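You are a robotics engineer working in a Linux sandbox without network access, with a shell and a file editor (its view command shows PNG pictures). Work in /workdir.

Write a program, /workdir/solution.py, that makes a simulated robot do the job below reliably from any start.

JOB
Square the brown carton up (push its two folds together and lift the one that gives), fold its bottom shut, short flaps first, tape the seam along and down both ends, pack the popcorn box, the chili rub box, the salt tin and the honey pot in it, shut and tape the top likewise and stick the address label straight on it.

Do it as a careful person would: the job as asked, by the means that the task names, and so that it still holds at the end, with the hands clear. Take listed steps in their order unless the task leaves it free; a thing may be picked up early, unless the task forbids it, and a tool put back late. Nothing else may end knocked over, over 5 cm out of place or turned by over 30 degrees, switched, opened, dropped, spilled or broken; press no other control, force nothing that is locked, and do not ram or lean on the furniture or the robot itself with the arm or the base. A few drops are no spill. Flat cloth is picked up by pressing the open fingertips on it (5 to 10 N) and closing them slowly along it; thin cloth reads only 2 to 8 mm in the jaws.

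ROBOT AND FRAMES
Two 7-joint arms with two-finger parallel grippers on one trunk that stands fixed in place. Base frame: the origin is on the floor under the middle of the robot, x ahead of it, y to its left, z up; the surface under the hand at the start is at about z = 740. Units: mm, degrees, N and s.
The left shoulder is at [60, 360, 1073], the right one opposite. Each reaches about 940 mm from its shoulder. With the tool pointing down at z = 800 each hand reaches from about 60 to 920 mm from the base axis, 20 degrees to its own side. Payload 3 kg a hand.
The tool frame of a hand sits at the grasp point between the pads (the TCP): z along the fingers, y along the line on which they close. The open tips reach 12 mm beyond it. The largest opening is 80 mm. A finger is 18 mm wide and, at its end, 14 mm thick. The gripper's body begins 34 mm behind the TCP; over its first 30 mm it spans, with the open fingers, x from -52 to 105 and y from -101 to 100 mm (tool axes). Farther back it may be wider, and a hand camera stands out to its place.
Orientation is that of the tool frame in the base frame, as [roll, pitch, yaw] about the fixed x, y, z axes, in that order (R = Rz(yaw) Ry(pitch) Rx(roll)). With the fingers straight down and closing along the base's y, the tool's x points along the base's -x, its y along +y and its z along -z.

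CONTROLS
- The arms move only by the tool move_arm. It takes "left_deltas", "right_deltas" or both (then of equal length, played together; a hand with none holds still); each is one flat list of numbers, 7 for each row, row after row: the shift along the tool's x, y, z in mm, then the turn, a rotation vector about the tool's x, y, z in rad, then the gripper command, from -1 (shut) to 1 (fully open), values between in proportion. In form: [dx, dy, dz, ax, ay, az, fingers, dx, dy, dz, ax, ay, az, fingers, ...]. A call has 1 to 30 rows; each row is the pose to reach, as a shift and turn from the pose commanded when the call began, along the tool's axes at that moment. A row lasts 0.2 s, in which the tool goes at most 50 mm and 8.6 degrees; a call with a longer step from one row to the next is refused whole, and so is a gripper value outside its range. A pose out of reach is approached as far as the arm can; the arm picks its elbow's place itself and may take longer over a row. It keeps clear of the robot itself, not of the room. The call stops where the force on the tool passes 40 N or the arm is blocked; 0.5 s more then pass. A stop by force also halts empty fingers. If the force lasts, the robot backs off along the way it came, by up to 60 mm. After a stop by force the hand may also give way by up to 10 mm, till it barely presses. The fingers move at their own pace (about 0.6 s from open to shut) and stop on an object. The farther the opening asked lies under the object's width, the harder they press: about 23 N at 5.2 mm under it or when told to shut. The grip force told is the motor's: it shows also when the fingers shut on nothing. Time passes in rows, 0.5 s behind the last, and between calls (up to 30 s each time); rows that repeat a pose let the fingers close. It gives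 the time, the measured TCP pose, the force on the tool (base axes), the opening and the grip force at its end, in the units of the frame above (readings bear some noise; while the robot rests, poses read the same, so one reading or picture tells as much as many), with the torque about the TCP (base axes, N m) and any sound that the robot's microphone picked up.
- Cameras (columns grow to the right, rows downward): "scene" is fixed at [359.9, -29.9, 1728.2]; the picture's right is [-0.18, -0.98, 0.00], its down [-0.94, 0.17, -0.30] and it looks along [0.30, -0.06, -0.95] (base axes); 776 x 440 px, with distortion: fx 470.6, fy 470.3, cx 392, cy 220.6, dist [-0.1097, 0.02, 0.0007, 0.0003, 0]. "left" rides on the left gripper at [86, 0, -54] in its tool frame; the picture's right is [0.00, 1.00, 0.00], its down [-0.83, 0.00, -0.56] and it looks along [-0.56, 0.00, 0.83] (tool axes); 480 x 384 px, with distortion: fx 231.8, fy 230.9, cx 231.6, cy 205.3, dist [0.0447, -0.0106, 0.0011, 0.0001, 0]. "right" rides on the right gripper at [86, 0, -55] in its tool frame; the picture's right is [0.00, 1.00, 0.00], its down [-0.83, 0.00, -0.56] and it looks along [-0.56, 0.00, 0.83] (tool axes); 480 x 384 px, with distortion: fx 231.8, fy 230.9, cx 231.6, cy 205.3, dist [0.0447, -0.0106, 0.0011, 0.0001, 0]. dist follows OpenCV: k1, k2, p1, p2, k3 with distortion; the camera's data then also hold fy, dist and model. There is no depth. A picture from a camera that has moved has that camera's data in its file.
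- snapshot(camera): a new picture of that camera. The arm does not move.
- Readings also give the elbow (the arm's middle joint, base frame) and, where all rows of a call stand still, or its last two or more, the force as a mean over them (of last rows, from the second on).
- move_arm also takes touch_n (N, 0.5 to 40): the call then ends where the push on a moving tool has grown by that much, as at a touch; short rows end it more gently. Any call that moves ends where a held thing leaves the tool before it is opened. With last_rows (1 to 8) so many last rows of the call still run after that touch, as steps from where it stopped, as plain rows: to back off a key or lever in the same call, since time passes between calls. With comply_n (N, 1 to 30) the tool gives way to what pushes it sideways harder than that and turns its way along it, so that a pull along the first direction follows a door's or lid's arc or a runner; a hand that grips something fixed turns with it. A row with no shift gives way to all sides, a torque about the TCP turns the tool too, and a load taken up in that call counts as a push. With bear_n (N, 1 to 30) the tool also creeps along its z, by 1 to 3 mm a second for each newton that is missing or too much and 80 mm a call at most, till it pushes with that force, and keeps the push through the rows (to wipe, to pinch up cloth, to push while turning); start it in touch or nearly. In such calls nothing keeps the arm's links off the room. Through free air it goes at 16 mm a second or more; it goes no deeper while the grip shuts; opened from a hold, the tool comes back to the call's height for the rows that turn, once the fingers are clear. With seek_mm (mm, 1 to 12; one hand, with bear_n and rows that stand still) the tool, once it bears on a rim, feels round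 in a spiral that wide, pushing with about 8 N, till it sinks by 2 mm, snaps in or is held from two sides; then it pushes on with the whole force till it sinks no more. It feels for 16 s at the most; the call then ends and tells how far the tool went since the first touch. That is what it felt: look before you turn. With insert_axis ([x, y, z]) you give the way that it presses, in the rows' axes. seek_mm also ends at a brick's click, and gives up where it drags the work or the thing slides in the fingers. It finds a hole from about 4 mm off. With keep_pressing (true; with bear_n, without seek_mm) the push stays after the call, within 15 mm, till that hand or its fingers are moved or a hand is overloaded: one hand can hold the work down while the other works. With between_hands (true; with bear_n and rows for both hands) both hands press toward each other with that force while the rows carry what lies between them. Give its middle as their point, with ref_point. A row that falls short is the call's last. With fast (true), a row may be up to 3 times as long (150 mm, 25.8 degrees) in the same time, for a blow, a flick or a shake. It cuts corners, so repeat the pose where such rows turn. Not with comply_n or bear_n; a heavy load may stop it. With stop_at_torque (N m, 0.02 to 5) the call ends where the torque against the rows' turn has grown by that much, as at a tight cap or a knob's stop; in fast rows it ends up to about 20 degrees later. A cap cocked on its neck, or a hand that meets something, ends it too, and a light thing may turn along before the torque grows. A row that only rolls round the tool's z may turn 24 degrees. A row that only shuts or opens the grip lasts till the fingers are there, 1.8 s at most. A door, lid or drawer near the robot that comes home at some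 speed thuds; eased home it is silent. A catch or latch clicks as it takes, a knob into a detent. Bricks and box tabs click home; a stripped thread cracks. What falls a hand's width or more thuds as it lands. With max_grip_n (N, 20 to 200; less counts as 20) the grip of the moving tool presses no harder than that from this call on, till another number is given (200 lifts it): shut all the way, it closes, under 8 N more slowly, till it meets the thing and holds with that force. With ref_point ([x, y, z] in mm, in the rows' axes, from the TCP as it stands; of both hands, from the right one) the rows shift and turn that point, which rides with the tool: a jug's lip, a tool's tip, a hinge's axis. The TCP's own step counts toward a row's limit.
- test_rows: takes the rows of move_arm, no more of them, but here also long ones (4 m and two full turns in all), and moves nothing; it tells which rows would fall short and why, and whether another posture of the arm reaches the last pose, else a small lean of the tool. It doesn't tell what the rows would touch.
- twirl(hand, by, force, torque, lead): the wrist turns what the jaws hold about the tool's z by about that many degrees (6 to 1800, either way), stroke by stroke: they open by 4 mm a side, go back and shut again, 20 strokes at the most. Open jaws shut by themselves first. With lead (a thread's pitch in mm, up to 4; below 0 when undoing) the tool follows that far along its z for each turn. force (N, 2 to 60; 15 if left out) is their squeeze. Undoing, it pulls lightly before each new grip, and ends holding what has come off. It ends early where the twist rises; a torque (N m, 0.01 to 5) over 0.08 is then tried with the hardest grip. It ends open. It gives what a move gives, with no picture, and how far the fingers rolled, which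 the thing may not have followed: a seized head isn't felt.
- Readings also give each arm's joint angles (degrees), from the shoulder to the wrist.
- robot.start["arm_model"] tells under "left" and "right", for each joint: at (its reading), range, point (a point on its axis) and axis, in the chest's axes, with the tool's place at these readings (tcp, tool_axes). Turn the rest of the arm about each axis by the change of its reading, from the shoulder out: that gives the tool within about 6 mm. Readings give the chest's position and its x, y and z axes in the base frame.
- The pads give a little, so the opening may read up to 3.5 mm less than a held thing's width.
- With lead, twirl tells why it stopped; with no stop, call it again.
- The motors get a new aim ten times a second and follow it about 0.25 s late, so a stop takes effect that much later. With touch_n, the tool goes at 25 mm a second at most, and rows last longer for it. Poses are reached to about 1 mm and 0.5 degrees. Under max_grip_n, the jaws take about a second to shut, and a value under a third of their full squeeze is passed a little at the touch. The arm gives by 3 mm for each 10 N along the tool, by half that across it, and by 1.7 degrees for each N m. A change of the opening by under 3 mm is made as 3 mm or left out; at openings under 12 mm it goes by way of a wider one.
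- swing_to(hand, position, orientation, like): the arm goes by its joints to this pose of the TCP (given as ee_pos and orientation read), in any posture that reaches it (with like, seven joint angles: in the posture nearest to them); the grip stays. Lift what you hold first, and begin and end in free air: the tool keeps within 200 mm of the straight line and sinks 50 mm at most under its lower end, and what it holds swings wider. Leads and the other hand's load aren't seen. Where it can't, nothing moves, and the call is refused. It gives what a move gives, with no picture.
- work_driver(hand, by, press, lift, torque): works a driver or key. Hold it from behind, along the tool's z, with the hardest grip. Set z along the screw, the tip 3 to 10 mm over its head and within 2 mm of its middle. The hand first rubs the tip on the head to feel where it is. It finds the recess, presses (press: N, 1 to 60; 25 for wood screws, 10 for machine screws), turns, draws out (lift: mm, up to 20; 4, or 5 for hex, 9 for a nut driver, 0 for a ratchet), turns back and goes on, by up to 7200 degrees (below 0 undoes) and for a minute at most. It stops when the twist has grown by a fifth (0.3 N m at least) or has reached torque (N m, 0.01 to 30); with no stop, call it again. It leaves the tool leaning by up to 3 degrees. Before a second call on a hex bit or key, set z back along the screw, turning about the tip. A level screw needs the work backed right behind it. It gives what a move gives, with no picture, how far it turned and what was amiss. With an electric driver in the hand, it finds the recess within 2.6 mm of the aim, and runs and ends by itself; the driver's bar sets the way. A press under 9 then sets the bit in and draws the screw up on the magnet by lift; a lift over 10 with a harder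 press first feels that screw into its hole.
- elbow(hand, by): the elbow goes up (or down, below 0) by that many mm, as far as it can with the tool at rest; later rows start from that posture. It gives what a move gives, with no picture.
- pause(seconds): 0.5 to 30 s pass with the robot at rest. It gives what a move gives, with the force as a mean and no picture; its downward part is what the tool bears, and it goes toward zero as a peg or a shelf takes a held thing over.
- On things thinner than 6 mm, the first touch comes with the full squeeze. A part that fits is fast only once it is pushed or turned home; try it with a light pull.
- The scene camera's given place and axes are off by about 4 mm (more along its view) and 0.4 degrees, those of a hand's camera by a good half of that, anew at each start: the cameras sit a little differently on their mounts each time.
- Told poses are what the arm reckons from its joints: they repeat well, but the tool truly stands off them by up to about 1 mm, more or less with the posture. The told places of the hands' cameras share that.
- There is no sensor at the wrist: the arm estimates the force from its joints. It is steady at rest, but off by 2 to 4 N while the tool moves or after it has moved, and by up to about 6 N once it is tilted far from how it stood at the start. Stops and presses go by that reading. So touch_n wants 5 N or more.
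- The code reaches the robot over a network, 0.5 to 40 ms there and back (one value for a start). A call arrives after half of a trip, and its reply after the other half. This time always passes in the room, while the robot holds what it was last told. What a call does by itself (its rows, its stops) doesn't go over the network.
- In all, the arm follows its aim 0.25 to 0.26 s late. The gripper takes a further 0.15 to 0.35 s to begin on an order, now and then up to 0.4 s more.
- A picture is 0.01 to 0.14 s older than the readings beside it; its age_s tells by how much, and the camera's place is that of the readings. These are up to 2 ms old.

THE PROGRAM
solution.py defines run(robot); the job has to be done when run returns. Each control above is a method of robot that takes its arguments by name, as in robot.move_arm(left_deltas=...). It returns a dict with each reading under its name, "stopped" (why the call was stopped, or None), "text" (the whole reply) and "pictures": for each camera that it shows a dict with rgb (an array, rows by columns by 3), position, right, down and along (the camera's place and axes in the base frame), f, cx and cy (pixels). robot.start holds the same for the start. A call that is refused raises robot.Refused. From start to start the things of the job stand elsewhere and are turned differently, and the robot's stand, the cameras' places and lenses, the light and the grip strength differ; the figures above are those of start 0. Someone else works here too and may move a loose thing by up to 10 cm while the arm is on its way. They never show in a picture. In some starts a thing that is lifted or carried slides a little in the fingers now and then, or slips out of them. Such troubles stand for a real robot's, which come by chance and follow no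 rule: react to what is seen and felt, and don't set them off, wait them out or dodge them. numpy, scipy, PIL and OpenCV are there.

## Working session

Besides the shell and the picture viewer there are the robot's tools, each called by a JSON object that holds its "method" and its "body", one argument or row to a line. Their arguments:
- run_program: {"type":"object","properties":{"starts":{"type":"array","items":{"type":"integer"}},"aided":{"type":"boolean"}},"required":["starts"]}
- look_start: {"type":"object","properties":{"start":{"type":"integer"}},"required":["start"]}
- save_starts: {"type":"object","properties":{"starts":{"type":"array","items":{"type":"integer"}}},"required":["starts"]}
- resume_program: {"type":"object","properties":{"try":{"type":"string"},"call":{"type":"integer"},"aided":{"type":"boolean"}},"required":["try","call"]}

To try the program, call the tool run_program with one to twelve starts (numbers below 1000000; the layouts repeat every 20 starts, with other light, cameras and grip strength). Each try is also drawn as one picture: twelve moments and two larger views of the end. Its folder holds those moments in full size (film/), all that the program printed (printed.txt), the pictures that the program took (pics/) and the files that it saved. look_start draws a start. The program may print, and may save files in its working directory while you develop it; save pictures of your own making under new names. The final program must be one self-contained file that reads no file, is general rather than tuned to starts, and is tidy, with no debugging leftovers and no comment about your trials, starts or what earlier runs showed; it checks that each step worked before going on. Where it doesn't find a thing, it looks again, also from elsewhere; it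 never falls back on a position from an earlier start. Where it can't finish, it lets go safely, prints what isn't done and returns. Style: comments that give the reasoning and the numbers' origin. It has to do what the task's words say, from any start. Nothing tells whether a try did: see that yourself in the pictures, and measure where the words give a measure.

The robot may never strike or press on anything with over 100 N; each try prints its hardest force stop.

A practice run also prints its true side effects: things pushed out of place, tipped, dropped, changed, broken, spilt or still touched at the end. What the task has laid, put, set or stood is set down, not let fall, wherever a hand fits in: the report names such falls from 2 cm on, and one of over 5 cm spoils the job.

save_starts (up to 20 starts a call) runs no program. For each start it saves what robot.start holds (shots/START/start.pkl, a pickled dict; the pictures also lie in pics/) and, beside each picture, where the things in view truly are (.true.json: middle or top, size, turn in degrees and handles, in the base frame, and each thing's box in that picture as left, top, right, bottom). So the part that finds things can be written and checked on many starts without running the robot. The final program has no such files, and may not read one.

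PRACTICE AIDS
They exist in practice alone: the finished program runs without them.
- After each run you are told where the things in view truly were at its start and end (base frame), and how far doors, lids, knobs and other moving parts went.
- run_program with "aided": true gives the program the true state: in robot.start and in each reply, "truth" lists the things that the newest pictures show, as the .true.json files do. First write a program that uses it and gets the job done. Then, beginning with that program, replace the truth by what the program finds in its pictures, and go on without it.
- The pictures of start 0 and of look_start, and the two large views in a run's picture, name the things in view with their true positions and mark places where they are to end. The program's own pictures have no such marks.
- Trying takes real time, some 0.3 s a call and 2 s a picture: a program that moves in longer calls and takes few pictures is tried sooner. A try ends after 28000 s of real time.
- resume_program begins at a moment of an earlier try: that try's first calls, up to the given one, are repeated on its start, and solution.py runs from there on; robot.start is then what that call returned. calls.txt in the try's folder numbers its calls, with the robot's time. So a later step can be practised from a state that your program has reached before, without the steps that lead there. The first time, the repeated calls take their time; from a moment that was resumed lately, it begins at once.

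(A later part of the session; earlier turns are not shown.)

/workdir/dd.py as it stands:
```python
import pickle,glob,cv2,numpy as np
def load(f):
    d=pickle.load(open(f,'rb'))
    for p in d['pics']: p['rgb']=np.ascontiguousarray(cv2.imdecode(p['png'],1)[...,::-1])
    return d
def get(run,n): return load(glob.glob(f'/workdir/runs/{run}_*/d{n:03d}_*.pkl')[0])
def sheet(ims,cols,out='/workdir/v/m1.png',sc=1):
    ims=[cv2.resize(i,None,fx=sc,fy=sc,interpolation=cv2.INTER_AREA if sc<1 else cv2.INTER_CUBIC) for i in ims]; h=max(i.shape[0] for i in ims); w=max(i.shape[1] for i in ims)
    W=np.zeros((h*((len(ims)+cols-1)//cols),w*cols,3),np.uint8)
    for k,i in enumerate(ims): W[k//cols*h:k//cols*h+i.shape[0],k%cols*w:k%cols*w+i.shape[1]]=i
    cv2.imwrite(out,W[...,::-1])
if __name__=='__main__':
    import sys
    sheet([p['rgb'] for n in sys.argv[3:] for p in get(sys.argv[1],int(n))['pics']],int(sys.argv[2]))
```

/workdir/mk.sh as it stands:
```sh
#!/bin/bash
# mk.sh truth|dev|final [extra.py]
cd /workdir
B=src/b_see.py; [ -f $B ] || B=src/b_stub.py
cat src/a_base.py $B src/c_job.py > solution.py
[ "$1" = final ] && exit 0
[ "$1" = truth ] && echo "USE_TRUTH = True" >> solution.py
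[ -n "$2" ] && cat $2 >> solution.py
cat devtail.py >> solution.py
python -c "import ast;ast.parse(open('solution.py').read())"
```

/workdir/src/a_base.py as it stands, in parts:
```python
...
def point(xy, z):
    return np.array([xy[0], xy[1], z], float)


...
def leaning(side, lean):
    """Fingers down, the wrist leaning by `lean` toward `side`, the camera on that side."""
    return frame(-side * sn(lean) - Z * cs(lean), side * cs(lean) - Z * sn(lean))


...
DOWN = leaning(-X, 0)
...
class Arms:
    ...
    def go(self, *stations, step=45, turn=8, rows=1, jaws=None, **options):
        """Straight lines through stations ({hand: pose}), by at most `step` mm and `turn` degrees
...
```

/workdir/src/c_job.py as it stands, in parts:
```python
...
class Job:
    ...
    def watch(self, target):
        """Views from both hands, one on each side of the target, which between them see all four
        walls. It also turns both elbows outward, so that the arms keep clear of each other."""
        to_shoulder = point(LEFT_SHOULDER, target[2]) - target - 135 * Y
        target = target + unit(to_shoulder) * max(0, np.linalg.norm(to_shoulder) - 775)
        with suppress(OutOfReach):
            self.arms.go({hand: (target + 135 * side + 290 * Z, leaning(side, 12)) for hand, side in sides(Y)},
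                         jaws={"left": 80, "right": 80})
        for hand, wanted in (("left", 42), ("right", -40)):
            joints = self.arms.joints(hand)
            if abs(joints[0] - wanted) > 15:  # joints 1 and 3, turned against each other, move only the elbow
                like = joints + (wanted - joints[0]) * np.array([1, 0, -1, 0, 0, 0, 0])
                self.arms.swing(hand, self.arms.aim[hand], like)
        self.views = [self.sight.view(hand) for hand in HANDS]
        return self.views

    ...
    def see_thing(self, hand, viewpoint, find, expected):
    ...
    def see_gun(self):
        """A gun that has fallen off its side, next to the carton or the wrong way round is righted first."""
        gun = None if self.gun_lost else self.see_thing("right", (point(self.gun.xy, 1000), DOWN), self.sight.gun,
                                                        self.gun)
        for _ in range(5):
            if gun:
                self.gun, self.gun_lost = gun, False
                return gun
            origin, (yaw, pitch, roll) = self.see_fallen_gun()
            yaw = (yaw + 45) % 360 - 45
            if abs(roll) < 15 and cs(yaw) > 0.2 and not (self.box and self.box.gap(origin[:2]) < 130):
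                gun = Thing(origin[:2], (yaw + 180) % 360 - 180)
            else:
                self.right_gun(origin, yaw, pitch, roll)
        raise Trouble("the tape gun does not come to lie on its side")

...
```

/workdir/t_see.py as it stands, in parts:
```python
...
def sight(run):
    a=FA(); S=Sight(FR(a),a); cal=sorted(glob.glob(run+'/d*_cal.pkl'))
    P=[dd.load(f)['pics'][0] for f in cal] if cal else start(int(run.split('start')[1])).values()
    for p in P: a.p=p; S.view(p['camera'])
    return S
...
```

```bash
cd /workdir && awk 'length>120 {print FILENAME": "FNR": "length}' src/a_base.py src/b_see.py src/c_job.py; cat x_shoot.py; cat dev.py; cat devtail.py; cat lg.sh; cat lg8.sh
```

```text
src/c_job.py: 150: 121
SHOOT=('stow_good',); TRACE=('stick_tape','cut_tape')
"""dev harness: truth eyes, logging, data capture"""
import numpy as np, pickle, cv2, traceback, time, os, sys
import kin
C='brown carton'
def hd(a): return np.array([np.cos(np.radians(a)),np.sin(np.radians(a)),0.])
def wrap(a,p=360): return (a+p/2)%p-p/2
def ring(T):
    for k in('left wall','right wall'):
        if f'{C} {k}' in T: return T[f'{C} {k}']['now']
    return 180-T[f'{C} back wall']['now']
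def t_sleeve(T):
    th=ring(T)
    if C in T: yaw=T[C]['yaw']; A=np.array(T[C]['centre'])-110*hd(yaw)
    else:
        w=T[f'{C} back wall']; yaw=np.degrees(np.arctan2(-w['axis'][1],-w['axis'][0]))-90; A=np.array(w['centre'])-(110+150*np.cos(np.radians(th)))*hd(yaw)
    return A[:2],yaw,th
def t_box(T,h0):
    f=T[C]; yaw=f['yaw']; th=ring(T); c=np.array(f['centre'],float)
    w=[T[k] for k in(f'{C} left wall',f'{C} right wall',f'{C} back wall') if k in T][0]
    s=np.sign(np.cross(hd(yaw),np.array(w['centre'])-c)[2]); cen=c+75*hd(yaw+s*th)+1.75*hd(yaw+s*90)
    up=f['centre'][2]>830; h=h0+wrap(yaw-h0,180); same=abs(wrap(yaw-h))<90; e='bottom' if up else 'top'
    g=lambda k: T.get(f'{C} {k} {e} flap',{}).get('now',np.nan)
    sh=(g('right'),g('left')) if same else (g('left'),g('right'))
    lo=(g('back'),g('front')) if (s>0)==same else (g('front'),g('back'))
    return cen[:2],h,s*(th-90),sh,lo,up
def t_gun(T):
    g=T['red tape gun']; y=g['yaw']; return (np.array(g['centre'])-39*hd(y)-18*hd(y+90))[:2],y
def t_fallen(T):
    from scipy.spatial.transform import Rotation
    g=T['red tape gun']; v=np.array(g['centre'])-g['handles'][0]; P,Rr=np.meshgrid(np.arange(-85,86.),np.arange(-180,180.)); A=np.column_stack([0*P.ravel()+g['yaw'],P.ravel(),Rr.ravel()])
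    M=Rotation.from_euler('ZYX',A,degrees=True).as_matrix(); e=np.linalg.norm(M@[93,18,0]-v,axis=1)**2+(np.degrees(np.arccos(np.clip(M[:,2,2],-1,1)))-g.get('tilt',0))**2
    if 'foot_top_z' in g: e=e+0.1*(abs(M[:,2])@g['size']-np.ptp(g['foot_top_z']))**2
    k=e.argmin(); return np.array(g['centre'])-M[k]@[39,18,0],A[k]
def t_thing(T,name):
    g=T[name]; return np.array(g['centre'][:2],float),wrap(g['yaw']+90,180)
def fmt(x):
    if isinstance(x,(tuple,list,np.ndarray)): return '('+','.join(fmt(v) for v in x)+')'
    if isinstance(x,(bool,np.bool_,str)) or x is None: return str(x)
    return f'{x:.1f}'.rstrip('0').rstrip('.')
def flat(t): return np.concatenate([np.ravel(x).astype(float) for x in t])
LOG=[]; TRUTH=os.path.exists('/workdir/use_truth')
def log(*a):
    with open('log.txt','a') as f: print(*a,file=f)
def patch(G):
    Sight,Arms,Job=G['Sight'],G['Arms'],G['Job']; S={'n':0,'T':{},'calls':0}
    truth_mode=G.get('USE_TRUTH',False)
    def picture(self,camera):
        r=self.robot.snapshot(camera=camera); S['calls']+=1; p=dict(r['pictures'][camera]); p['truth']={t['name']:t for t in r.get('truth') or []}; p['camera']=camera
        p['q']={h:S['job'].arms.joints(h) for h in('left','right')}; p['tool']={h:S['job'].arms.pose(h) for h in('left','right')}
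        return p
    def save(kind,pics,**kw):
        P=[]
        for p in pics:
            p=dict(p); p['png']=cv2.imencode('.png',p.pop('rgb')[...,::-1])[1]; P.append({k:v for k,v in p.items() if k in('png','truth','camera','q','tool','position','right','down','along','f','fy','cx','cy','dist')})
        pickle.dump(dict(kind=kind,pics=P,**kw),open(f"d{S['n']:03d}_{kind}.pkl",'wb')); S['n']+=1
    globals()['SAVE']=save
    def merged(self,pics,need):
        T={}
        for p in pics: T.update(p['truth'])
        if need not in T and S['aided']:
            T={**{t['name']:t for t in self.robot.snapshot(camera='scene').get('truth') or []},**T}; S['calls']+=1
        return T
    def wrapf(kind,tf,make,need):
        real=getattr(Sight,kind,None)
        def f(self,views,*args):
            pics=[v.pic for v in views]
            T=merged(self,pics,need(args)) if truth_mode else {k:v for p in pics for k,v in p['truth'].items()}
            try: t=make(*tf(T,args))
            except (KeyError,IndexError): t=None
            if t is not None and kind=='box':
                e=args[0]; fill=lambda a,b: tuple(y if np.isnan(x) else x for x,y in zip(a,b)); t=t._replace(short_flaps=fill(t.short_flaps,e.short_flaps),long_flaps=fill(t.long_flaps,e.long_flaps))
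            save(kind,pics,args=[tuple(a[:2] if kind=='good' else a) if isinstance(a,tuple) else a for a in args],true=None if t is None else tuple(t),T=T)
            if truth_mode: out=t
            else: S['sup']=[]; S['merit']=[]; out=real(self,views,*args)
            log(f"[{S['calls']}] d{S['n']-1} {kind}",args[0] if kind=='good' else '',fmt(out[:3]+(out.good.height,) if out and kind=='good' else out),'' if truth_mode else f'ERR {fmt(flat(out[:2] if kind=="good" else out)[:8]-flat(t)[:8]) if out and t else fmt(t)} s{[round(float(x),2) for x in S["merit"] or S["sup"]]}')
            if kind in('box','sleeve'): log('      q',fmt(S['job'].arms.joints('left').round()),fmt(S['job'].arms.joints('right').round()),'aimerr',[fmt(S['job'].arms.aim[h][0]-S['job'].arms.pose(h)[0]) for h in('left','right')])
            return out
        setattr(Sight,kind,f)
    Sight.picture=picture
    S['sup']=[]; S['merit']=[]; refine=G['Fit'].refine; thing=Sight.thing
    def refine2(*a): r=refine(*a); S['sup'].append(r[1]); return r
    def thing2(*a): r=thing(*a); S['merit'].append(r[1]); return r
    G['Fit'].refine=refine2; Sight.thing=thing2
    vinit=G['View'].__init__
    def vinit2(self,p): vinit(self,p); self.pic=p
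    G['View'].__init__=vinit2
    view=Sight.view
    def view2(self,h):
        had=h in self.mount_error; v=view(self,h)
        if not had and h in self.mount_error: log('   mount',h,fmt(self.mount_error[h])); save('cal',[v.pic])
        return v
    Sight.view=view2
    let_go=Job.let_go
    def let_go2(self):
        log('LET GO',repr(sys.exc_info()[1])[:400])
        if G.get('ABORT'): raise SystemError('abort')
        let_go(self)
    Job.let_go=let_go2
    wrapf('sleeve',lambda T,a:t_sleeve(T),G['Sleeve'],lambda a:C)
    wrapf('box',lambda T,a:t_box(T,a[0].heading),G['Box'],lambda a:C)
    wrapf('gun',lambda T,a:t_gun(T),G['Thing'],lambda a:'red tape gun')
    wrapf('good',lambda T,a:t_thing(T,a[0]),G['Thing'],lambda a:a[0])
    wrapf('label',lambda T,a:t_thing(T,'address label'),G['Thing'],lambda a:'address label')
    fg=Sight.fallen_gun
    def fg2(self,views,*args):
        pics=[v.pic for v in views]; T={k:v for p in pics for k,v in p['truth'].items()}
        if G.get('FALLEN_TRUTH'): T=merged(self,pics,'red tape gun')
        t=t_fallen(T) if 'red tape gun' in T else None; save('fallen',pics,T=T,args=args,mount=self.mount_error); S['sup']=[]
        out=t if G.get('FALLEN_TRUTH') else fg(self,views,*args)
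        log(f"[{S['calls']}] d{S['n']-1} fallen",fmt(out),'TRUE',fmt(t),[round(float(x),2) for x in S['sup']]); return out
    Sight.fallen_gun=fg2
    st=Sight.still_there
    def st2(self,views,e):
        name=sys._getframe(1).f_locals['name']; p=views[0].pic; r=st(self,views,e); save('good',[p],args=[name,tuple(e[:2])],true=t_thing(p['truth'],name) if name in p['truth'] else None,T=p['truth'],last=True)
        if not r: log(f"   d{S['n']-1} still",r)
        return r
    sag=Sight.gun_sag
    def sag2(self): r=sag(self); log('   sag',r); return r
    Sight.gun_sag=sag2
    shows_tape=G['View'].shows_tape
    def shows_tape2(self,points,across):
        r=shows_tape(self,points,across); a,b,c=(self.redness[self.index(self.pixels(points+across*k))] for k in(0,48,-48)); d=a-(b+c)/2
        if len(points)<10: save('mark',[self.pic],tag='leg',T=self.pic['truth'],points=points,across=across)
        log('   tape',self.pic['camera'],len(points),r,f'd{S["n"]-1}',np.round(100*d).astype(int).tolist()); return r
    G['View'].shows_tape=shows_tape2
    grip=Arms.grip
    def grip2(self,h,o):
        r=grip(self,h,o)
        if o==0: log('   grip',h,r,self.now[h+'_finger_force'])
        return r
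    Arms.grip=grip2
    Sight.still_there=st2
    play=Arms.play
    def play2(self,paths,options):
        Q={h:self.joints(h) for h in('left','right')}; w=(999,0,0,0); n=len(next(iter(paths.values())))
        for k in list(range(0,n,2))+[n-1]:
            for h,P in paths.items(): Q[h],_=kin.ik(h,*P[k],Q[h],it=4)
            w=min(w,kin.clear(Q['left'],Q['right'])+(k,))
        fr=[f for f in traceback.extract_stack() if f.filename==G['run'].__code__.co_filename and f.name not in('go','<genexpr>','feel','shift','grip')][-1]; at=f'{fr.name}:{fr.lineno}'
        if w[0]<12: log(f'   CLEAR {w[0]:.0f} L{w[1]} R{w[2]} row {w[3]}/{n} {at}')
        S['calls']+=1
        try: return play(self,paths,options)
        finally:
            t=self.now['text']; extra=[l for l in t.split('\n') if any(w in l.lower() for w in('sound','heard','thud','click','slip','reach','left the')) and 'rip' not in l]
            snd=' '.join(l[6:].strip() for l in t.split('\n') if l.startswith('heard')); extra=[l[:150] for l in extra if not l.startswith('heard') and not l.startswith('stopped')]
            if self.now['stopped'] or extra: log(f"   [{S['calls']}] {at} STOP",(self.now['stopped'] or '').split(';')[0].replace('stopped in ','').replace('the force on the tool ',''),extra or '',snd)
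            elif fr.name in G.get('TRACE',()) or snd.replace('rip','').strip(' ,'): log(f"    . [{S['calls']}] {at} L",fmt(self.force('left')),'R',fmt(self.force('right')),self.width('left'),self.width('right'),snd)
            m=min(kin.margin(h,self.joints(h)) for h in paths)
            if m<2: log(f'   LIMIT {at}',[fmt(self.joints(h).round()) for h in paths])
    Arms.play=play2
    for nm in('wait','swing'):
        def mk(f):
            def g(self,*a,**k): S['calls']+=1; return f(self,*a,**k)
            return g
        setattr(Arms,nm,mk(getattr(Arms,nm)))
    feel=Arms.feel
    def feel2(self,station,depths,push,enough):
        vals=[]
        def p(): vals.append(push()); return vals[-1]
        d=feel(self,station,depths,p,enough); log('   feel',sys._getframe(1).f_code.co_name,d,fmt(np.array(vals[1:])-vals[0])); return d
    Arms.feel=feel2
    def mark(self,tag):
        a=self.arms; log(f"   [{S['calls']}] {tag} L",fmt(a.force('left')),'R',fmt(a.force('right')),'w',a.width('left'),a.width('right'))
        if tag in G.get('SHOOT',()):
            pics=[self.sight.picture(h) for h in('left','right')]; T={k:v for p in pics for k,v in p['truth'].items()}; save('mark',pics,tag=tag,T=T)
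            for h,names in(('right',('red tape gun',)),('left',('address label','popcorn box','chili rub box','salt tin','honey pot'))):
                p,R=a.pose(h)
                for n in names:
                    if n in T and np.linalg.norm(T[n]['centre']-p)<70: log('      in hand',n,fmt(R.T@(T[n]['centre']-p)),T[n].get('yaw'),T[n].get('tilt'))
    def after(nm):
        f=getattr(Job,nm)
        def g(self,*a): r=f(self,*a); mark(self,nm); return r
        setattr(Job,nm,g)
    for nm in G.get('SHOOT',()): after(nm)
    init=Job.__init__
    def init2(self,robot):
        S['job']=self; S['aided']='truth' in robot.start; S['calls']=G.get('CALL0',0)
        if 'left_ee_pos' not in robot.start: robot.start=robot.pause(seconds=0.5); S['calls']+=1
        init(self,robot)
    Job.__init__=init2
    run0=G['run']
    def run(robot):
        t0=time.time()
        try: (G.get('experiment') or run0)(robot)
        except Exception as e:
            log('EXC',repr(e),[f'{f.name}:{f.lineno}' for f in traceback.extract_tb(e.__traceback__)][2:]); print('EXC',repr(e)[:200],[f'{f.name}:{f.lineno}' for f in traceback.extract_tb(e.__traceback__)][2:4])
        log('real',round(time.time()-t0),'cpu',round(time.process_time()))
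    run.__code__=run.__code__.replace(co_filename=run0.__code__.co_filename) if False else run.__code__
    G['run_dev']=run


# ======================================================================== development only
import sys, pickle, traceback
sys.path.insert(0, '/workdir')
import dev
dev.patch(globals())
_run = run_dev


def run(robot):
    _run(robot)
#!/bin/bash
grep -hv '^  File\|^    [a-zA-Z^~]\|^       \|^     *[~^]\|^Traceback' /workdir/runs/$1*/log.txt | cut -c1-${2:-200}
grep -E "^drop|fallen|right_gun|^OK|EXC|LET GO [A-Z][a-z]*[(O]| box " runs/$1*/log.txt -h | sed -E 's/ ERR.* s\[/ s[/; s/right hand out of reach, approached as far as the arm can//' | cut -c1-150
```

```bash
cd /workdir && cat t_all.py; cat x8.py; cat se.py; ls runs | tail -40; nproc; df -h . | tail -1
```

```text
from fake import *
import json,glob,dev
def layout(i):
    T={}
    for f in glob.glob(f'/workdir/shots/{i}/pics/*.true.json'):
        for t in json.load(open(f))['things']: T[t['name']]=t
    A,y,_=dev.t_sleeve(T); k=dict(start=i,fold=A,yaw=y)
    if 'address label' in T: l=dev.t_thing(T,'address label'); k['label']=(*l[0],l[1])
    g=[T[n] for n in('popcorn box','chili rub box') if n in T]
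    if g:
        yw=g[0]['yaw']+90; o=(48,53) if g[0]['name'][0]=='p' else (48,-53); k['board']=(*(np.array(g[0]['centre'])+o[0]*dev.hd(yw)+o[1]*dev.hd(yw+90))[:2],yw)
    return k
if __name__=='__main__':
    W={}
    for i in range(20):
        k=layout(i); o,_=dry(load(),range(18),verbose=0,**k)
        for n,(nm,R) in enumerate(o):
            for f,v in R.items():
                w=W.setdefault((n,f),[(999,),(999,),(999,)])
                for j in range(3): w[j]=min(w[j],(round(v[2*j]),str(v[2*j+1]),i))
    for k,w in W.items():
        if w[0][0]<30 or w[1][0]<20 or w[2][0]<20: print(k,w)
def drop(j,rng,k):
    import dev
    a=j.arms; j.take_gun(); seam=Seam(j.box); P=j.raising_gun(j.gun); dev.log('drop',round(k,2))
    if k<=1: a.go(*P[:1+int(round(8*k))])
    else:
        a.go(*P); p0,R=a.aim['right']; Q=[seam.gun(-146,-47,6,125)['right'],seam.gun(-143,-47,-4)['right']]
        if k>2: a.go({'right':Q[0]}); p0,k=Q[0][0],k-1; Q=Q[1:]
        a.go({'right':(p0+(Q[0][0]-p0)*(k-1),Q[0][1])})
    a.go({'right':a.aim['right']},rows=6,jaws={'right':50})
    a.now['text']+='(right hand): the held thing left'; j.let_go()
def experiment(robot):
    import dev
    j=Job(robot); a=j.arms; seed=int(a.pose('right')[0][0]*10); rng=np.random.default_rng(seed)
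    j.box=Box(TAPE_AT,TAPE_HEADING,0.,(90,90),(48,48),True); j.gun_home=GUN_REST
    j.gun_held=True; a.now['text']+='(right hand): the held thing left'; j.let_go(); j.see_box()
    K=rng.permutation([0.4,0.6,0.8,1.0,1.5,2.0,2.6])
    for n in range(8):
        if not j.insist('gun',partial(j.move_gun,GUN_REST)): break
        dev.log('OK',n)
        if n<7:
            j.see_box()
            try: drop(j,rng,K[n])
            except Trouble: j.let_go()
import dd,glob,cv2,sys
ims=[]
for r in sys.argv[1:]:
  for f in sorted(glob.glob(f'runs/{r}*/d*_mark.pkl')):
    d=dd.load(f)
    if d['tag']=='ends':
        l,r_=d['pics']; ims+=[l['rgb'][60:340,160:480],r_['rgb'][60:340,160:480]]
dd.sheet(ims,4 if len(ims)>2 else 2,sc=1.2 if len(ims)>2 else 2.2)
076_start64
077_start41
077_start48
077_start64
077_start65
077_start71
077_start73
077_start75
077_start76
077_start77
077_start78
077_start79
077_start82
078_start41
078_start48
078_start64
078_start65
078_start71
078_start73
078_start75
078_start76
078_start77
078_start78
079_start48
079_start65
079_start71
080_start41
081_start71
082_start41
082_start48
082_start64
082_start65
082_start71
082_start73
082_start76
082_start77
082_start78
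082_start82
083_start41
084_start71
2
/dev/vda        252G  4.8G   77G   6% /
```

```bash
cd /workdir && python - <<'E'
s=open('src/c_job.py').read()
s=s.replace('''        gun = None if self.gun_lost else self.see_thing("right", (point(self.gun.xy, 1000), DOWN), self.sight.gun,
                                                        self.gun)
''','''        above = (point(self.gun.xy, 1000), DOWN)
        gun = None if self.gun_lost else self.see_thing("right", above, self.sight.gun, self.gun)
''')
s=s.replace('''                    with suppress(OutOfReach):
                        self.arms.go({"right": (point(target, 1080) + 100 * side, leaning(side, 0))}, jaws={"right": 80})
''','''                    viewpoint = (point(target, 1080) + 100 * side, leaning(side, 0))
                    with suppress(OutOfReach):
                        self.arms.go({"right": viewpoint}, jaws={"right": 80})
''')
open('src/c_job.py','w').write(s)
E
./mk.sh final; export OMP_NUM_THREADS=1; time python t_all.py; cat fake.py | head -80
```

```text
(1, 'overbend_sleeve') [(122, '(24, 12)', 0), (34, 'l4', 0), (8, 'l20feeder', 9)]
(2, 'stand_sleeve') [(218, '(18, 18)', 0), (26, 'r4', 0), (-2, 'r20table', 0)]
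(5, 'run_tape') [(21, '(24, 0)', 0), (11, 'r4', 0), (102, 'l20feeder', 12)]
(5, 'cut_tape') [(104, '(45, 16)', 7), (12, 'r4', 0), (102, 'l20feeder', 12)]
(6, 'flip_box') [(142, '(16, 14)', 0), (20, 'l2', 2), (10, 'l25feeder', 12)]
(8, 'take_good') [(413, '(13, 18)', 9), (47, 'l2', 9), (8, 'l18feeder', 15)]
(9, 'take_good') [(443, '(13, 18)', 2), (46, 'l7', 5), (10, 'l12goods', 0)]
(10, 'take_good') [(416, '(13, 18)', 7), (27, 'l2', 9), (14, 'l10goods', 0)]
(10, 'stow_good') [(169, '(13, 18)', 0), (19, 'l4', 0), (55, 'l18table', 0)]
(15, 'run_tape') [(21, '(24, 0)', 0), (16, 'r4', 0), (28, 'l20feeder', 12)]
(15, 'cut_tape') [(111, '(45, 16)', 0), (17, 'r4', 0), (28, 'l20feeder', 12)]
(17, 'carry_label') [(111, '(26, 43)', 13), (16, 'l4', 17), (56, 'l0table', 2)]
"""kinematic dry run of the job: joint margins and arm-arm clearance per step"""
import sys,pickle,traceback,numpy as np,kin
src=''.join(open('/workdir/src/'+f).read() for f in('a_base.py','b_see.py','c_job.py'))
def load(src=src):
    G={}; exec(compile(src,'prog','exec'),G); return G
K=0.05
def track(h,p,R,q): return kin.step(h,p,R,q,K)
def dry(G,steps,start=0,fold=(647,-91.4),yaw=-108,gun=(620,-577,0),label=(541,80,-11),board=(752,94,1),state=None,verbose=True,off=(0,0,0),q0=None):
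    Arms,Job,Sight,Thing=G['Arms'],G['Job'],G['Sight'],G['Thing']
    s0=pickle.load(open(f'/workdir/shots/{start}/start.pkl','rb')); Q={h:np.array(s0[h+'_joint angles']) for h in('left','right')}; R={}
    if q0: Q={h:np.array(v,float) for h,v in q0.items()}
    A=np.array; OBS={'feeder':(A([*(A(label[:2])+25*G['level'](label[2])[:2]),777.5]),A([59,60,37.5]),label[2]),'table':(A([900,0,720]),A([420,1000,20]),0),
      'goods':(A([*board[:2],769]),A([80,92,24]),board[2]),'gun':(A([*(G['GUN_REST'].xy+[39,18]),769]),A([153,62,29]),0),'leaf':(A([930,-290,800]),A([45,200,60]),0)}
    def where():
        f=[f for f in traceback.extract_stack() if f.filename=='prog' and f.name not in('go','<genexpr>','feel','shift','grip','swing')][-1]; return f.name
    def note(e):
        r=R.setdefault(where(),[999,None,999,None,999,None]); c=kin.clear(Q['left'],Q['right'])
        if c[0]<r[0]: r[0],r[1]=c[0],(int(c[1]),int(c[2]))
        for h in Q:
            S=kin.spheres(h,Q[h])
            for nm,(cen,half,yw) in OBS.items():
                if (nm=='feeder' and 'label' in where()) or (nm=='gun' and('gun' in where() or 'tape' in where())): continue
                k=[i for i in range(len(S)) if not(14<=i<18 and nm in('table','goods'))]
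                d=np.abs((S[k,:3]-cen)@G['turned'](G['Z'],yw))-half; d=np.linalg.norm(np.maximum(d,0),axis=1)+np.minimum(d.max(1),0)-S[k,3]
                if d.min()<r[4]: r[4],r[5]=d.min(),f'{h[0]}{k[d.argmin()]}{nm}'
            lo,hi=kin.M[h]['range'].T; d=np.minimum(Q[h]-lo,hi-Q[h]); d[3]=min(d[3],Q[h][3]-25); m=d.min() if e.get(h,0)<3 else -e[h]
            if m<r[2]: r[2],r[3]=m,f'{h[0]}{d.argmin()+1}'
    T=[0]
    def play(self,paths,options):
        n=len(next(iter(paths.values()))); T[0]+=0.2*n+0.6
        for k in range(n):
            e={}
            for h,P in paths.items(): Q[h],e[h]=track(h,*P[k],Q[h]); self.aim[h]=P[k]
            if k%2==0 or k==n-1: note(e)
        if options.get('touch_n')==6:
            p,Rr=self.aim['left']; self.aim['left']=(p+[0,0,0],Rr)
        return options.get('touch_n')==6
    def swing(self,h,pose,like):
        q=np.array(like,float)
        for i in range(12): q,e=kin.step(h,*pose,q,0)
        a=Q[h]; T[0]+=1+np.abs(q-a).max()/50
        for t in np.linspace(0,1,8): Q[h]=a+(q-a)*t; note({h:e})
        self.aim[h]=pose
    def init(self,robot): self.aim={h:kin.fk(h,Q[h]) for h in Q}; self.opening={}
    def feel(self,station,depths,push,enough):
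        d=depths[min(6 if where()=='cut_tape' or sys._getframe(1).f_code.co_name=='cut_tape' else 3,len(depths)-1)]; self.go(station(depths[0]),step=6); self.go(station(d),step=3); T[0]+=2; return d
    def grip(self,h,o):
        T[0]+=1.6; f=sys._getframe(1); w=where()
        return 22 if 'gun' in w else G['GOODS'][f.f_locals['name']].width-1.5 if 'name' in f.f_locals else 0.7 if 'label' in w else 3
    def wait(self,s): T[0]+=s
    Arms.__init__,Arms.play,Arms.swing,Arms.feel,Arms.grip,Arms.wait=init,play,swing,feel,grip,wait
    Arms.joints=lambda self,h:Q[h]; Arms.pose=lambda self,h:self.aim[h]; Arms.force=lambda self,h:np.zeros(3)
    Sight.view=lambda s,c:type('V',(),{'shows':lambda s,c,p:np.ones(len(p),bool),'shows_tape':lambda s,p,a:True})()
    class Snd(list):
        def clear(s): pass
    Arms.sounds=Snd(['rip','snap']); Arms.width=lambda s,h:80
    n={'s':0}
    def sleeve(s,p,e):
        n['s']+=1
        if verbose>1: print('     q',Q['left'].round(),Q['right'].round())
        return e._replace(fold=np.array(fold,float),yaw=yaw) if n['s']==1 and not state else e
    def box(s,p,e):
        if verbose>1: print('     q',Q['left'].round(),Q['right'].round())
        return e._replace(centre=e.centre+off[:2],heading=e.heading+off[2]) if any(e.centre is G.get(k) for k in('STAND_AT','PACK_AT','TAPE_AT')) else e
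    Sight.sleeve,Sight.box=sleeve,box; Sight.still_there=lambda *a:True
    Sight.gun=lambda s,p,e: e if e.xy[1]<-650 or n['s'] else Thing(np.array(gun[:2],float),gun[2])
    offs={'popcorn box':(-48,-53),'chili rub box':(-48,53),'salt tin':(48,-50),'honey pot':(48,50)}
    Sight.gun_sag=lambda s:0; Sight.good=lambda s,p,name,e,r: G['Lying'](np.array(board[:2])+(G['turned'](G['Z'],board[2])@[*offs[name],0])[:2],board[2],752,G['GOODS'][name])
    Sight.label=lambda s,p,e,z: Thing(np.array(label[:2],float),label[2]) if z<820 else Thing(e.xy+36*G['level'](e.yaw+90)[:2],e.yaw)
    j=Job(None); j.gun_home=Thing(np.array(gun[:2],float),gun[2])
    if state: state(j,G)
    out=[]
    for i in steps:
        nm,s=j.steps()[i]; R.clear(); s(); out.append((nm,dict(R)))
        if verbose: print(i,f't={T[0]:.0f}',' | '.join(f'{k} c{v[0]:.0f}{v[1] if v[0]<25 else ""} m{v[2]:.0f}{v[3]}'+(f' o{v[4]:.0f}{v[5]}' if v[4]<25 else '') for k,v in R.items()))
    return out,Q
if __name__=='__main__':
    dry(load(),range(18)); dry(load(),range(18),start=5,fold=(745,-88),yaw=-126,label=(513,25,14),board=(760,75,-14))
real	1m29.026s
user	1m24.965s
sys	0m2.812s
```

```bash
cd /workdir && cp -r src src_v6 && echo "SHOOT=('stow_good',); TRACE=('stick_tape','cut_tape','right_gun')" > x_shoot.py && ./mk.sh dev x_shoot.py
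```

```text
(no output)
```

{"method": "run_program", "body": {
  "starts": [41,71,64,46,47,50,103,104,106,107,109,114],
  "aided": true
}}

```text
start 41: the program ran to its end; ended at 830 s after 436 calls; force stops 0; side effects: none; picture: runs/085_start41/film.png
truly, at the start (base frame, mm): brown carton middle [680.0, -177.0, 742.0], turned -110.0 degrees; popcorn box middle [706.0, 23.0, 771.0], turned -94.0 degrees; brown carton inside top [636.0, -161.0, 818.0], turned -110.0 degrees; chili rub box middle [714.0, 129.0, 768.0], turned -94.0 degrees; salt tin middle [802.0, 19.0, 772.0], turned -94.0 degrees; honey pot middle [809.0, 119.0, 775.0], turned -94.0 degrees; address label middle [532.0, 60.0, 815.0], turned -76.0 degrees; brown carton back bottom flap middle [543.0, -287.0, 751.0], turned to 0.0 degrees (shut 90.0, open 0.0); brown carton back wall middle [628.0, -318.0, 751.0], turned to 178.0 degrees (shut 90.0, open 0.0); label feeder middle [557.0, 66.0, 777.0], turned -76.0 degrees; brown carton right bottom flap middle [534.0, -321.0, 744.0], turned to -0.0 degrees (shut 90.0, open 0.0); brown carton right wall middle [616.0, -351.0, 744.0], turned to 2.0 degrees (shut 90.0, open 0.0); brown carton back top flap middle [714.0, -349.0, 751.0], turned to 0.0 degrees (shut 90.0, open 0.0); brown carton front bottom flap middle [594.0, -146.0, 742.0], turned to 0.0 degrees (shut 90.0, open 0.0); brown carton right top flap middle [699.0, -381.0, 744.0], turned to -0.0 degrees (shut 90.0, open 0.0); brown carton left bottom flap middle [610.0, -114.0, 748.0], turned to 0.0 degrees (shut 90.0, open 0.0)
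truly, at the end (base frame, mm): brown carton middle [587.0, -140.0, 795.0], turned 11.0 degrees; address label middle [598.0, -181.0, 850.0], turned -79.0 degrees; brown carton front top flap middle [594.0, -178.0, 848.0], turned to 90.4 degrees (shut 90.0, open 0.0); brown carton back top flap middle [612.0, -253.0, 848.0], turned to 90.2 degrees (shut 90.0, open 0.0); brown carton right top flap middle [675.0, -202.0, 843.0], turned to 91.3 degrees (shut 90.0, open 0.0); brown carton left top flap middle [530.0, -229.0, 842.0], turned to 92.7 degrees (shut 90.0, open 0.0); brown carton back wall middle [619.0, -291.0, 795.0], turned to 91.3 degrees (shut 90.0, open 0.0); brown carton right wall middle [713.0, -195.0, 795.0], turned to 88.7 degrees (shut 90.0, open 0.0); brown carton left wall middle [493.0, -237.0, 795.0], turned to 88.7 degrees (shut 90.0, open 0.0); label feeder middle [557.0, 66.0, 777.0], turned -76.0 degrees; red tape gun middle [658.0, -590.0, 769.0], turned 15.0 degrees
truly, parts that move: brown carton back bottom flap turns from 90 (shut) to 0 (open) degrees: 0 at the start, -0.1 to 90.4 on the way, 90 at the end; brown carton back wall turns from 90 (shut) to 0 (open) degrees: 178 at the start, 45 to 178 on the way, 91.3 at the end; brown carton right bottom flap turns from 90 (shut) to 0 (open) degrees: -0 at the start, -0.6 to 151.6 on the way, 89.7 at the end; brown carton right wall turns from 90 (shut) to 0 (open) degrees: 2 at the start, 2 to 135 on the way, 88.7 at the end; brown carton back top flap turns from 90 (shut) to 0 (open) degrees: 0 at the start, -120.4 to 90.4 on the way, 90.2 at the end; brown carton front bottom flap turns from 90 (shut) to 0 (open) degrees: 0 at the start, 0 to 90.4 on the way, 90 at the end; brown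 carton right top flap turns from 90 (shut) to 0 (open) degrees: -0 at the start, -0 to 149.9 on the way, 91.3 at the end; brown carton left bottom flap turns from 90 (shut) to 0 (open) degrees: 0 at the start, 0 to 149.2 on the way, 89.7 at the end
Trouble as I tape the top: the tape does not stick to the carton's end
The carton is packed, taped and labelled.

start 71: the program ran to its end; ended at 815 s after 421 calls; force stops 0; side effects: none; picture: runs/085_start71/film.png
truly, at the start (base frame, mm): brown carton middle [634.0, -166.0, 742.0], turned -80.0 degrees; popcorn box middle [698.0, 50.0, 771.0], turned -99.0 degrees; brown carton inside top [587.0, -174.0, 818.0], turned -80.0 degrees; chili rub box middle [715.0, 155.0, 768.0], turned -99.0 degrees; salt tin middle [793.0, 38.0, 772.0], turned -99.0 degrees; honey pot middle [809.0, 136.0, 775.0], turned -99.0 degrees; address label middle [511.0, 47.0, 815.0], turned -93.0 degrees; brown carton back bottom flap middle [569.0, -329.0, 751.0], turned to 0.0 degrees (shut 90.0, open 0.0); brown carton right bottom flap middle [578.0, -363.0, 744.0], turned to -0.0 degrees (shut 90.0, open 0.0); brown carton back wall middle [659.0, -313.0, 751.0], turned to 178.0 degrees (shut 90.0, open 0.0); brown carton right wall middle [665.0, -348.0, 744.0], turned to 2.0 degrees (shut 90.0, open 0.0); brown carton front bottom flap middle [544.0, -181.0, 742.0], turned to 0.0 degrees (shut 90.0, open 0.0); brown carton back top flap middle [749.0, -298.0, 751.0], turned to 0.0 degrees (shut 90.0, open 0.0); brown carton left bottom flap middle [541.0, -146.0, 748.0], turned to 0.0 degrees (shut 90.0, open 0.0); brown carton left wall middle [628.0, -131.0, 748.0], turned to 2.0 degrees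 (shut 90.0, open 0.0); label feeder middle [537.0, 45.0, 777.0], turned -93.0 degrees
truly, at the end (base frame, mm): brown carton middle [586.0, -140.0, 795.0], turned 11.0 degrees; address label middle [595.0, -179.0, 850.0], turned -79.0 degrees; brown carton back top flap middle [610.0, -253.0, 848.0], turned to 90.2 degrees (shut 90.0, open 0.0); brown carton front top flap middle [593.0, -178.0, 848.0], turned to 90.4 degrees (shut 90.0, open 0.0); brown carton left top flap middle [529.0, -229.0, 842.0], turned to 92.9 degrees (shut 90.0, open 0.0); brown carton right top flap middle [674.0, -202.0, 843.0], turned to 91.8 degrees (shut 90.0, open 0.0); brown carton back wall middle [617.0, -291.0, 795.0], turned to 90.8 degrees (shut 90.0, open 0.0); brown carton left wall middle [492.0, -237.0, 795.0], turned to 89.2 degrees (shut 90.0, open 0.0); brown carton right wall middle [712.0, -194.0, 795.0], turned to 89.2 degrees (shut 90.0, open 0.0); label feeder middle [537.0, 45.0, 777.0], turned -93.0 degrees
truly, parts that move: brown carton back bottom flap turns from 90 (shut) to 0 (open) degrees: 0 at the start, 0 to 90.5 on the way, 90 at the end; brown carton right bottom flap turns from 90 (shut) to 0 (open) degrees: -0 at the start, -0.5 to 157.7 on the way, 89.7 at the end; brown carton back wall turns from 90 (shut) to 0 (open) degrees: 178 at the start, 45 to 178 on the way, 90.8 at the end; brown carton right wall turns from 90 (shut) to 0 (open) degrees: 2 at the start, 2 to 135 on the way, 89.2 at the end; brown carton front bottom flap turns from 90 (shut) to 0 (open) degrees: 0 at the start, 0 to 90.5 on the way, 90 at the end; brown carton back top flap turns from 90 (shut) to 0 (open) degrees: 0 at the start, -122.6 to 90.4 on the way, 90.2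 at the end; brown carton left bottom flap turns from 90 (shut) to 0 (open) degrees: 0 at the start, 0 to 143.3 on the way, 89.7 at the end; brown carton left wall turns from 90 (shut) to 0 (open) degrees: 2 at the start, 2 to 135 on the way, 89.2 at the end
Trouble as I pack the popcorn box: stopped in row 4 (left hand): the held thing left the tool; the commanded pose is now the measured one
The carton is packed, taped and labelled.

start 64: the program ran to its end; ended at 982 s after 537 calls; force stops 0; side effects: none; picture: runs/085_start64/film.png
truly, at the start (base frame, mm): brown carton middle [614.0, -172.0, 742.0], turned -104.0 degrees; popcorn box middle [706.0, 43.0, 771.0], turned -97.0 degrees; brown carton inside top [568.0, -160.0, 818.0], turned -104.0 degrees; chili rub box middle [718.0, 148.0, 768.0], turned -97.0 degrees; salt tin middle [801.0, 34.0, 772.0], turned -97.0 degrees; honey pot middle [813.0, 134.0, 775.0], turned -97.0 degrees; address label middle [523.0, 71.0, 815.0], turned -88.0 degrees; label feeder middle [548.0, 71.0, 777.0], turned -88.0 degrees; brown carton back bottom flap middle [488.0, -294.0, 751.0], turned to 0.0 degrees (shut 90.0, open 0.0); brown carton front bottom flap middle [525.0, -149.0, 742.0], turned to 0.0 degrees (shut 90.0, open 0.0); brown carton left bottom flap middle [538.0, -116.0, 748.0], turned to 0.0 degrees (shut 90.0, open 0.0); gift board middle [760.0, 90.0, 746.0], turned -97.0 degrees; brown carton back wall middle [576.0, -317.0, 751.0], turned to 178.0 degrees (shut 90.0, open 0.0); brown carton left wall middle [622.0, -138.0, 748.0], turned to 2.0 degrees (shut 90.0, open 0.0); brown carton right wall middle [568.0, -351.0, 744.0], turned to 2.0 degrees (shut 90.0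, open 0.0); brown carton back top flap middle [665.0, -340.0, 751.0], turned to 0.0 degrees (shut 90.0, open 0.0)
truly, at the end (base frame, mm): brown carton middle [586.0, -137.0, 795.0], turned 12.0 degrees; address label middle [596.0, -179.0, 850.0], turned -79.0 degrees; brown carton front top flap middle [594.0, -175.0, 848.0], turned to 90.4 degrees (shut 90.0, open 0.0); brown carton back top flap middle [611.0, -250.0, 848.0], turned to 90.2 degrees (shut 90.0, open 0.0); brown carton right top flap middle [675.0, -198.0, 843.0], turned to 91.0 degrees (shut 90.0, open 0.0); brown carton left top flap middle [531.0, -227.0, 843.0], turned to 91.4 degrees (shut 90.0, open 0.0); brown carton back wall middle [619.0, -288.0, 795.0], turned to 90.6 degrees (shut 90.0, open 0.0); brown carton right wall middle [712.0, -190.0, 795.0], turned to 89.4 degrees (shut 90.0, open 0.0); brown carton left wall middle [493.0, -235.0, 795.0], turned to 89.4 degrees (shut 90.0, open 0.0); label feeder middle [548.0, 71.0, 777.0], turned -88.0 degrees; red tape gun middle [670.0, -539.0, 769.0], turned -16.0 degrees
truly, parts that move: brown carton back bottom flap turns from 90 (shut) to 0 (open) degrees: 0 at the start, -0.1 to 90.5 on the way, 90 at the end; brown carton front bottom flap turns from 90 (shut) to 0 (open) degrees: 0 at the start, 0 to 90.5 on the way, 90 at the end; brown carton left bottom flap turns from 90 (shut) to 0 (open) degrees: 0 at the start, 0 to 154.6 on the way, 89.7 at the end; brown carton back wall turns from 90 (shut) to 0 (open) degrees: 178 at the start, 45 to 178 on the way, 90.6 at the end; brown carton left wall turns from 90 (shut) to 0 (open) degrees: 2 at the start, 2 to 135 on the way, 89.4 at the end; brown carton right wall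 turns from 90 (shut) to 0 (open) degrees: 2 at the start, 2 to 135 on the way, 89.4 at the end; brown carton back top flap turns from 90 (shut) to 0 (open) degrees: 0 at the start, -121.1 to 90.4 on the way, 90.2 at the end; brown carton right top flap turns from 90 (shut) to 0 (open) degrees: -0 at the start, -0 to 147.5 on the way, 91 at the end
Trouble as I tape the bottom: the roller does not meet the carton's near end
Trouble as I tape the top: the roller does not meet the carton's near end
The carton is packed, taped and labelled.

start 46: the program ran to its end; ended at 1020 s after 553 calls; force stops 0; side effects: none; picture: runs/085_start46/film.png
truly, at the start (base frame, mm): brown carton middle [645.0, -200.0, 742.0], turned -74.0 degrees; popcorn box middle [686.0, 33.0, 771.0], turned -101.0 degrees; brown carton inside top [600.0, -213.0, 818.0], turned -74.0 degrees; chili rub box middle [706.0, 137.0, 768.0], turned -101.0 degrees; salt tin middle [781.0, 18.0, 772.0], turned -101.0 degrees; honey pot middle [800.0, 116.0, 775.0], turned -101.0 degrees; address label middle [513.0, 78.0, 815.0], turned -90.0 degrees; label feeder middle [539.0, 78.0, 777.0], turned -90.0 degrees; brown carton back bottom flap middle [598.0, -369.0, 751.0], turned to 0.0 degrees (shut 90.0, open 0.0); brown carton back wall middle [686.0, -344.0, 751.0], turned to 178.0 degrees (shut 90.0, open 0.0); brown carton front bottom flap middle [557.0, -225.0, 742.0], turned to 0.0 degrees (shut 90.0, open 0.0); brown carton left bottom flap middle [551.0, -190.0, 748.0], turned to 0.0 degrees (shut 90.0, open 0.0); brown carton left wall middle [636.0, -166.0, 748.0], turned to 2.0 degrees (shut 90.0, open 0.0); gift board middle [743.0, 76.0, 746.0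], turned -101.0 degrees; brown carton back top flap middle [774.0, -319.0, 751.0], turned to 0.0 degrees (shut 90.0, open 0.0); brown carton front top flap middle [733.0, -175.0, 742.0], turned to 0.0 degrees (shut 90.0, open 0.0)
truly, at the end (base frame, mm): brown carton middle [585.0, -140.0, 795.0], turned 11.0 degrees; address label middle [598.0, -179.0, 850.0], turned -80.0 degrees; brown carton front top flap middle [592.0, -177.0, 848.0], turned to 90.3 degrees (shut 90.0, open 0.0); brown carton back top flap middle [612.0, -252.0, 848.0], turned to 90.2 degrees (shut 90.0, open 0.0); brown carton right top flap middle [675.0, -202.0, 844.0], turned to 90.6 degrees (shut 90.0, open 0.0); brown carton left top flap middle [530.0, -227.0, 843.0], turned to 91.7 degrees (shut 90.0, open 0.0); brown carton back wall middle [619.0, -289.0, 795.0], turned to 92.1 degrees (shut 90.0, open 0.0); brown carton right wall middle [712.0, -193.0, 795.0], turned to 87.9 degrees (shut 90.0, open 0.0); brown carton left wall middle [492.0, -236.0, 795.0], turned to 87.9 degrees (shut 90.0, open 0.0); label feeder middle [539.0, 78.0, 777.0], turned -90.0 degrees
truly, parts that move: brown carton back bottom flap turns from 90 (shut) to 0 (open) degrees: 0 at the start, -0.1 to 90.4 on the way, 90 at the end; brown carton back wall turns from 90 (shut) to 0 (open) degrees: 178 at the start, 45 to 178 on the way, 92.1 at the end; brown carton front bottom flap turns from 90 (shut) to 0 (open) degrees: 0 at the start, 0 to 90.3 on the way, 90 at the end; brown carton left bottom flap turns from 90 (shut) to 0 (open) degrees: 0 at the start, 0 to 146.2 on the way, 89.7 at the end; brown carton left wall turns from 90 (shut) to 0 (open) degrees: 2 at the start, 2 to 135 on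 the way, 87.9 at the end; brown carton back top flap turns from 90 (shut) to 0 (open) degrees: 0 at the start, -120.8 to 90.4 on the way, 90.2 at the end; brown carton front top flap turns from 90 (shut) to 0 (open) degrees: 0 at the start, -121.9 to 90.4 on the way, 90.3 at the end; brown carton right bottom flap turns from 90 (shut) to 0 (open) degrees: -0 at the start, -0.4 to 154.3 on the way, 89.7 at the end
Trouble as I tape the bottom: the tape does not stick to the carton's end
Trouble as I pack the popcorn box: stopped in row 4 (left hand): the held thing left the tool; the commanded pose is now the measured one
Trouble as I pack the popcorn box: stopped in row 6 (left hand): the held thing left the tool; the commanded pose is now the measured one
Trouble as I pack the chili rub box: stopped in row 8 (left hand): the held thing left the tool; the commanded pose is now the measured one
Trouble as I pack the chili rub box: the fingers have met something at the chili rub box
Trouble as I pack the chili rub box: stopped in row 4 (left hand): the held thing left the tool; the commanded pose is now the measured one
The carton is packed, taped and labelled.

start 47: the program ran to its end; ended at 1002 s after 516 calls; force stops 0; side effects: none; picture: runs/085_start47/film.png
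truly, at the start (base frame, mm): brown carton middle [670.0, -190.0, 742.0], turned -100.0 degrees; popcorn box middle [705.0, 12.0, 771.0], turned -95.0 degrees; brown carton inside top [624.0, -182.0, 818.0], turned -100.0 degrees; chili rub box middle [714.0, 118.0, 768.0], turned -95.0 degrees; salt tin middle [801.0, 6.0, 772.0], turned -95.0 degrees; honey pot middle [810.0, 106.0, 775.0], turned -95.0 degrees; address label middle [537.0, 69.0, 815.0], turned -103.0 degrees; brown carton back bottom flap middle [554.0, -322.0, 751.0], turned to 0.0 degrees (shut 90.0, open 0.0); label feeder middle [562.0, 63.0, 777.0], turned -103.0 degrees; brown carton front bottom flap middle [580.0, -175.0, 742.0], turned to 0.0 degrees (shut 90.0, open 0.0); brown carton left bottom flap middle [590.0, -141.0, 748.0], turned to 0.0 degrees (shut 90.0, open 0.0); brown carton right bottom flap middle [552.0, -358.0, 744.0], turned to -0.0 degrees (shut 90.0, open 0.0); brown carton back wall middle [644.0, -338.0, 751.0], turned to 178.0 degrees (shut 90.0, open 0.0); brown carton left wall middle [676.0, -156.0, 748.0], turned to 2.0 degrees (shut 90.0, open 0.0); brown carton right wall middle [638.0, -373.0, 744.0], turned to 2.0 degrees (shut 90.0, open 0.0); brown carton back top flap middle [734.0, -354.0, 751.0], turned to 0.0 degrees (shut 90.0, open 0.0)
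truly, at the end (base frame, mm): brown carton middle [589.0, -115.0, 795.0], turned 9.0 degrees; popcorn box middle [610.0, -239.0, 764.0], turned -171.0 degrees; salt tin middle [611.0, -236.0, 803.0], turned -143.0 degrees; address label middle [537.0, 69.0, 815.0], turned -103.0 degrees; brown carton front top flap middle [592.0, -139.0, 877.0], turned to 41.2 degrees (shut 90.0, open 0.0); red tape gun middle [546.0, -406.0, 789.0], turned -139.0 degrees; label feeder middle [562.0, 63.0, 777.0], turned -103.0 degrees; brown carton left top flap middle [529.0, -201.0, 842.0], turned to 93.3 degrees (shut 90.0, open 0.0); brown carton back top flap middle [611.0, -241.0, 877.0], turned to 41.6 degrees (shut 90.0, open 0.0); brown carton right top flap middle [675.0, -180.0, 845.0], turned to 89.2 degrees (shut 90.0, open 0.0); brown carton back wall middle [615.0, -266.0, 795.0], turned to 91.1 degrees (shut 90.0, open 0.0); brown carton left wall middle [491.0, -207.0, 795.0], turned to 88.9 degrees (shut 90.0, open 0.0); brown carton right wall middle [712.0, -173.0, 795.0], turned to 88.9 degrees (shut 90.0, open 0.0); gift board middle [757.0, 60.0, 746.0], turned -95.0 degrees; sachet middle [638.0, -870.0, 751.0], turned -90.0 degrees
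truly, parts that move: brown carton back bottom flap turns from 90 (shut) to 0 (open) degrees: 0 at the start, 0 to 90.4 on the way, 90 at the end; brown carton front bottom flap turns from 90 (shut) to 0 (open) degrees: 0 at the start, 0 to 90.4 on the way, 90 at the end; brown carton left bottom flap turns from 90 (shut) to 0 (open) degrees: 0 at the start, 0 to 151.5 on the way, 89.7 at the end; brown carton right bottom flap turns from 90 (shut) to 0 (open) degrees: -0 at the start, -0.4 to 148.2 on the way, 89.7 at the end; brown carton back wall turns from 90 (shut) to 0 (open) degrees: 178 at the start, 45 to 178 on the way, 91.1 at the end; brown carton left wall turns from 90 (shut) to 0 (open) degrees: 2 at the start, 2 to 135 on the way, 88.9 at the end; brown carton right wall turns from 90 (shut) to 0 (open) degrees: 2 at the start, 2 to 135 on the way, 88.9 at the end; brown carton back top flap turns from 90 (shut) to 0 (open) degrees: 0 at the start, -121.5 to 90.3 on the way, 41.6 at the end
Trouble as I tape the bottom: stopped in row 8 (right hand): the held thing left the tool; the commanded pose is now the measured one
Trouble as I pack the salt tin: the salt tin is not between the fingers
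Trouble as I tape the top: stopped in row 17 (right hand): the held thing left the tool; the commanded pose is now the measured one
Trouble as I tape the top: the fingers have met something at the gun
Trouble as I tape the top: the fingers have met something at the gun
Trouble as I tape the top: the fingers have met something at the gun
Trouble as I tape the top: the fingers have met something at the gun
Not done: tape the top; put the tape gun back; stick the label on

start 50: the program ran to its end; ended at 765 s after 391 calls; force stops 0; side effects: none; picture: runs/085_start50/film.png
truly, at the start (base frame, mm): brown carton middle [650.0, -186.0, 742.0], turned -121.0 degrees; popcorn box middle [709.0, 43.0, 771.0], turned -104.0 degrees; brown carton inside top [610.0, -162.0, 818.0], turned -121.0 degrees; chili rub box middle [733.0, 146.0, 768.0], turned -104.0 degrees; salt tin middle [803.0, 23.0, 772.0], turned -104.0 degrees; honey pot middle [826.0, 120.0, 775.0], turned -104.0 degrees; address label middle [534.0, 68.0, 815.0], turned -107.0 degrees; label feeder middle [559.0, 60.0, 777.0], turned -107.0 degrees; brown carton back wall middle [573.0, -314.0, 751.0], turned to 178.0 degrees (shut 90.0, open 0.0); brown carton back bottom flap middle [495.0, -267.0, 751.0], turned to 0.0 degrees (shut 90.0, open 0.0); brown carton right wall middle [555.0, -345.0, 744.0], turned to 2.0 degrees (shut 90.0, open 0.0); brown carton right bottom flap middle [480.0, -299.0, 744.0], turned to -0.0 degrees (shut 90.0, open 0.0); brown carton front bottom flap middle [572.0, -139.0, 742.0], turned to 0.0 degrees (shut 90.0, open 0.0); brown carton left wall middle [668.0, -156.0, 748.0], turned to 2.0 degrees (shut 90.0, open 0.0); brown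 carton left bottom flap middle [593.0, -111.0, 748.0], turned to 0.0 degrees (shut 90.0, open 0.0); brown carton back top flap middle [651.0, -361.0, 751.0], turned to 0.0 degrees (shut 90.0, open 0.0)
truly, at the end (base frame, mm): brown carton middle [584.0, -140.0, 795.0], turned 11.0 degrees; address label middle [595.0, -180.0, 850.0], turned -79.0 degrees; brown carton back top flap middle [609.0, -253.0, 848.0], turned to 90.2 degrees (shut 90.0, open 0.0); brown carton front top flap middle [591.0, -178.0, 848.0], turned to 90.4 degrees (shut 90.0, open 0.0); brown carton right top flap middle [672.0, -202.0, 843.0], turned to 91.0 degrees (shut 90.0, open 0.0); brown carton left top flap middle [528.0, -229.0, 843.0], turned to 92.3 degrees (shut 90.0, open 0.0); brown carton back wall middle [616.0, -291.0, 795.0], turned to 91.3 degrees (shut 90.0, open 0.0); brown carton left wall middle [490.0, -237.0, 795.0], turned to 88.7 degrees (shut 90.0, open 0.0); brown carton right wall middle [710.0, -194.0, 795.0], turned to 88.7 degrees (shut 90.0, open 0.0); label feeder middle [559.0, 60.0, 777.0], turned -107.0 degrees; red tape gun middle [657.0, -579.0, 769.0], turned 12.0 degrees
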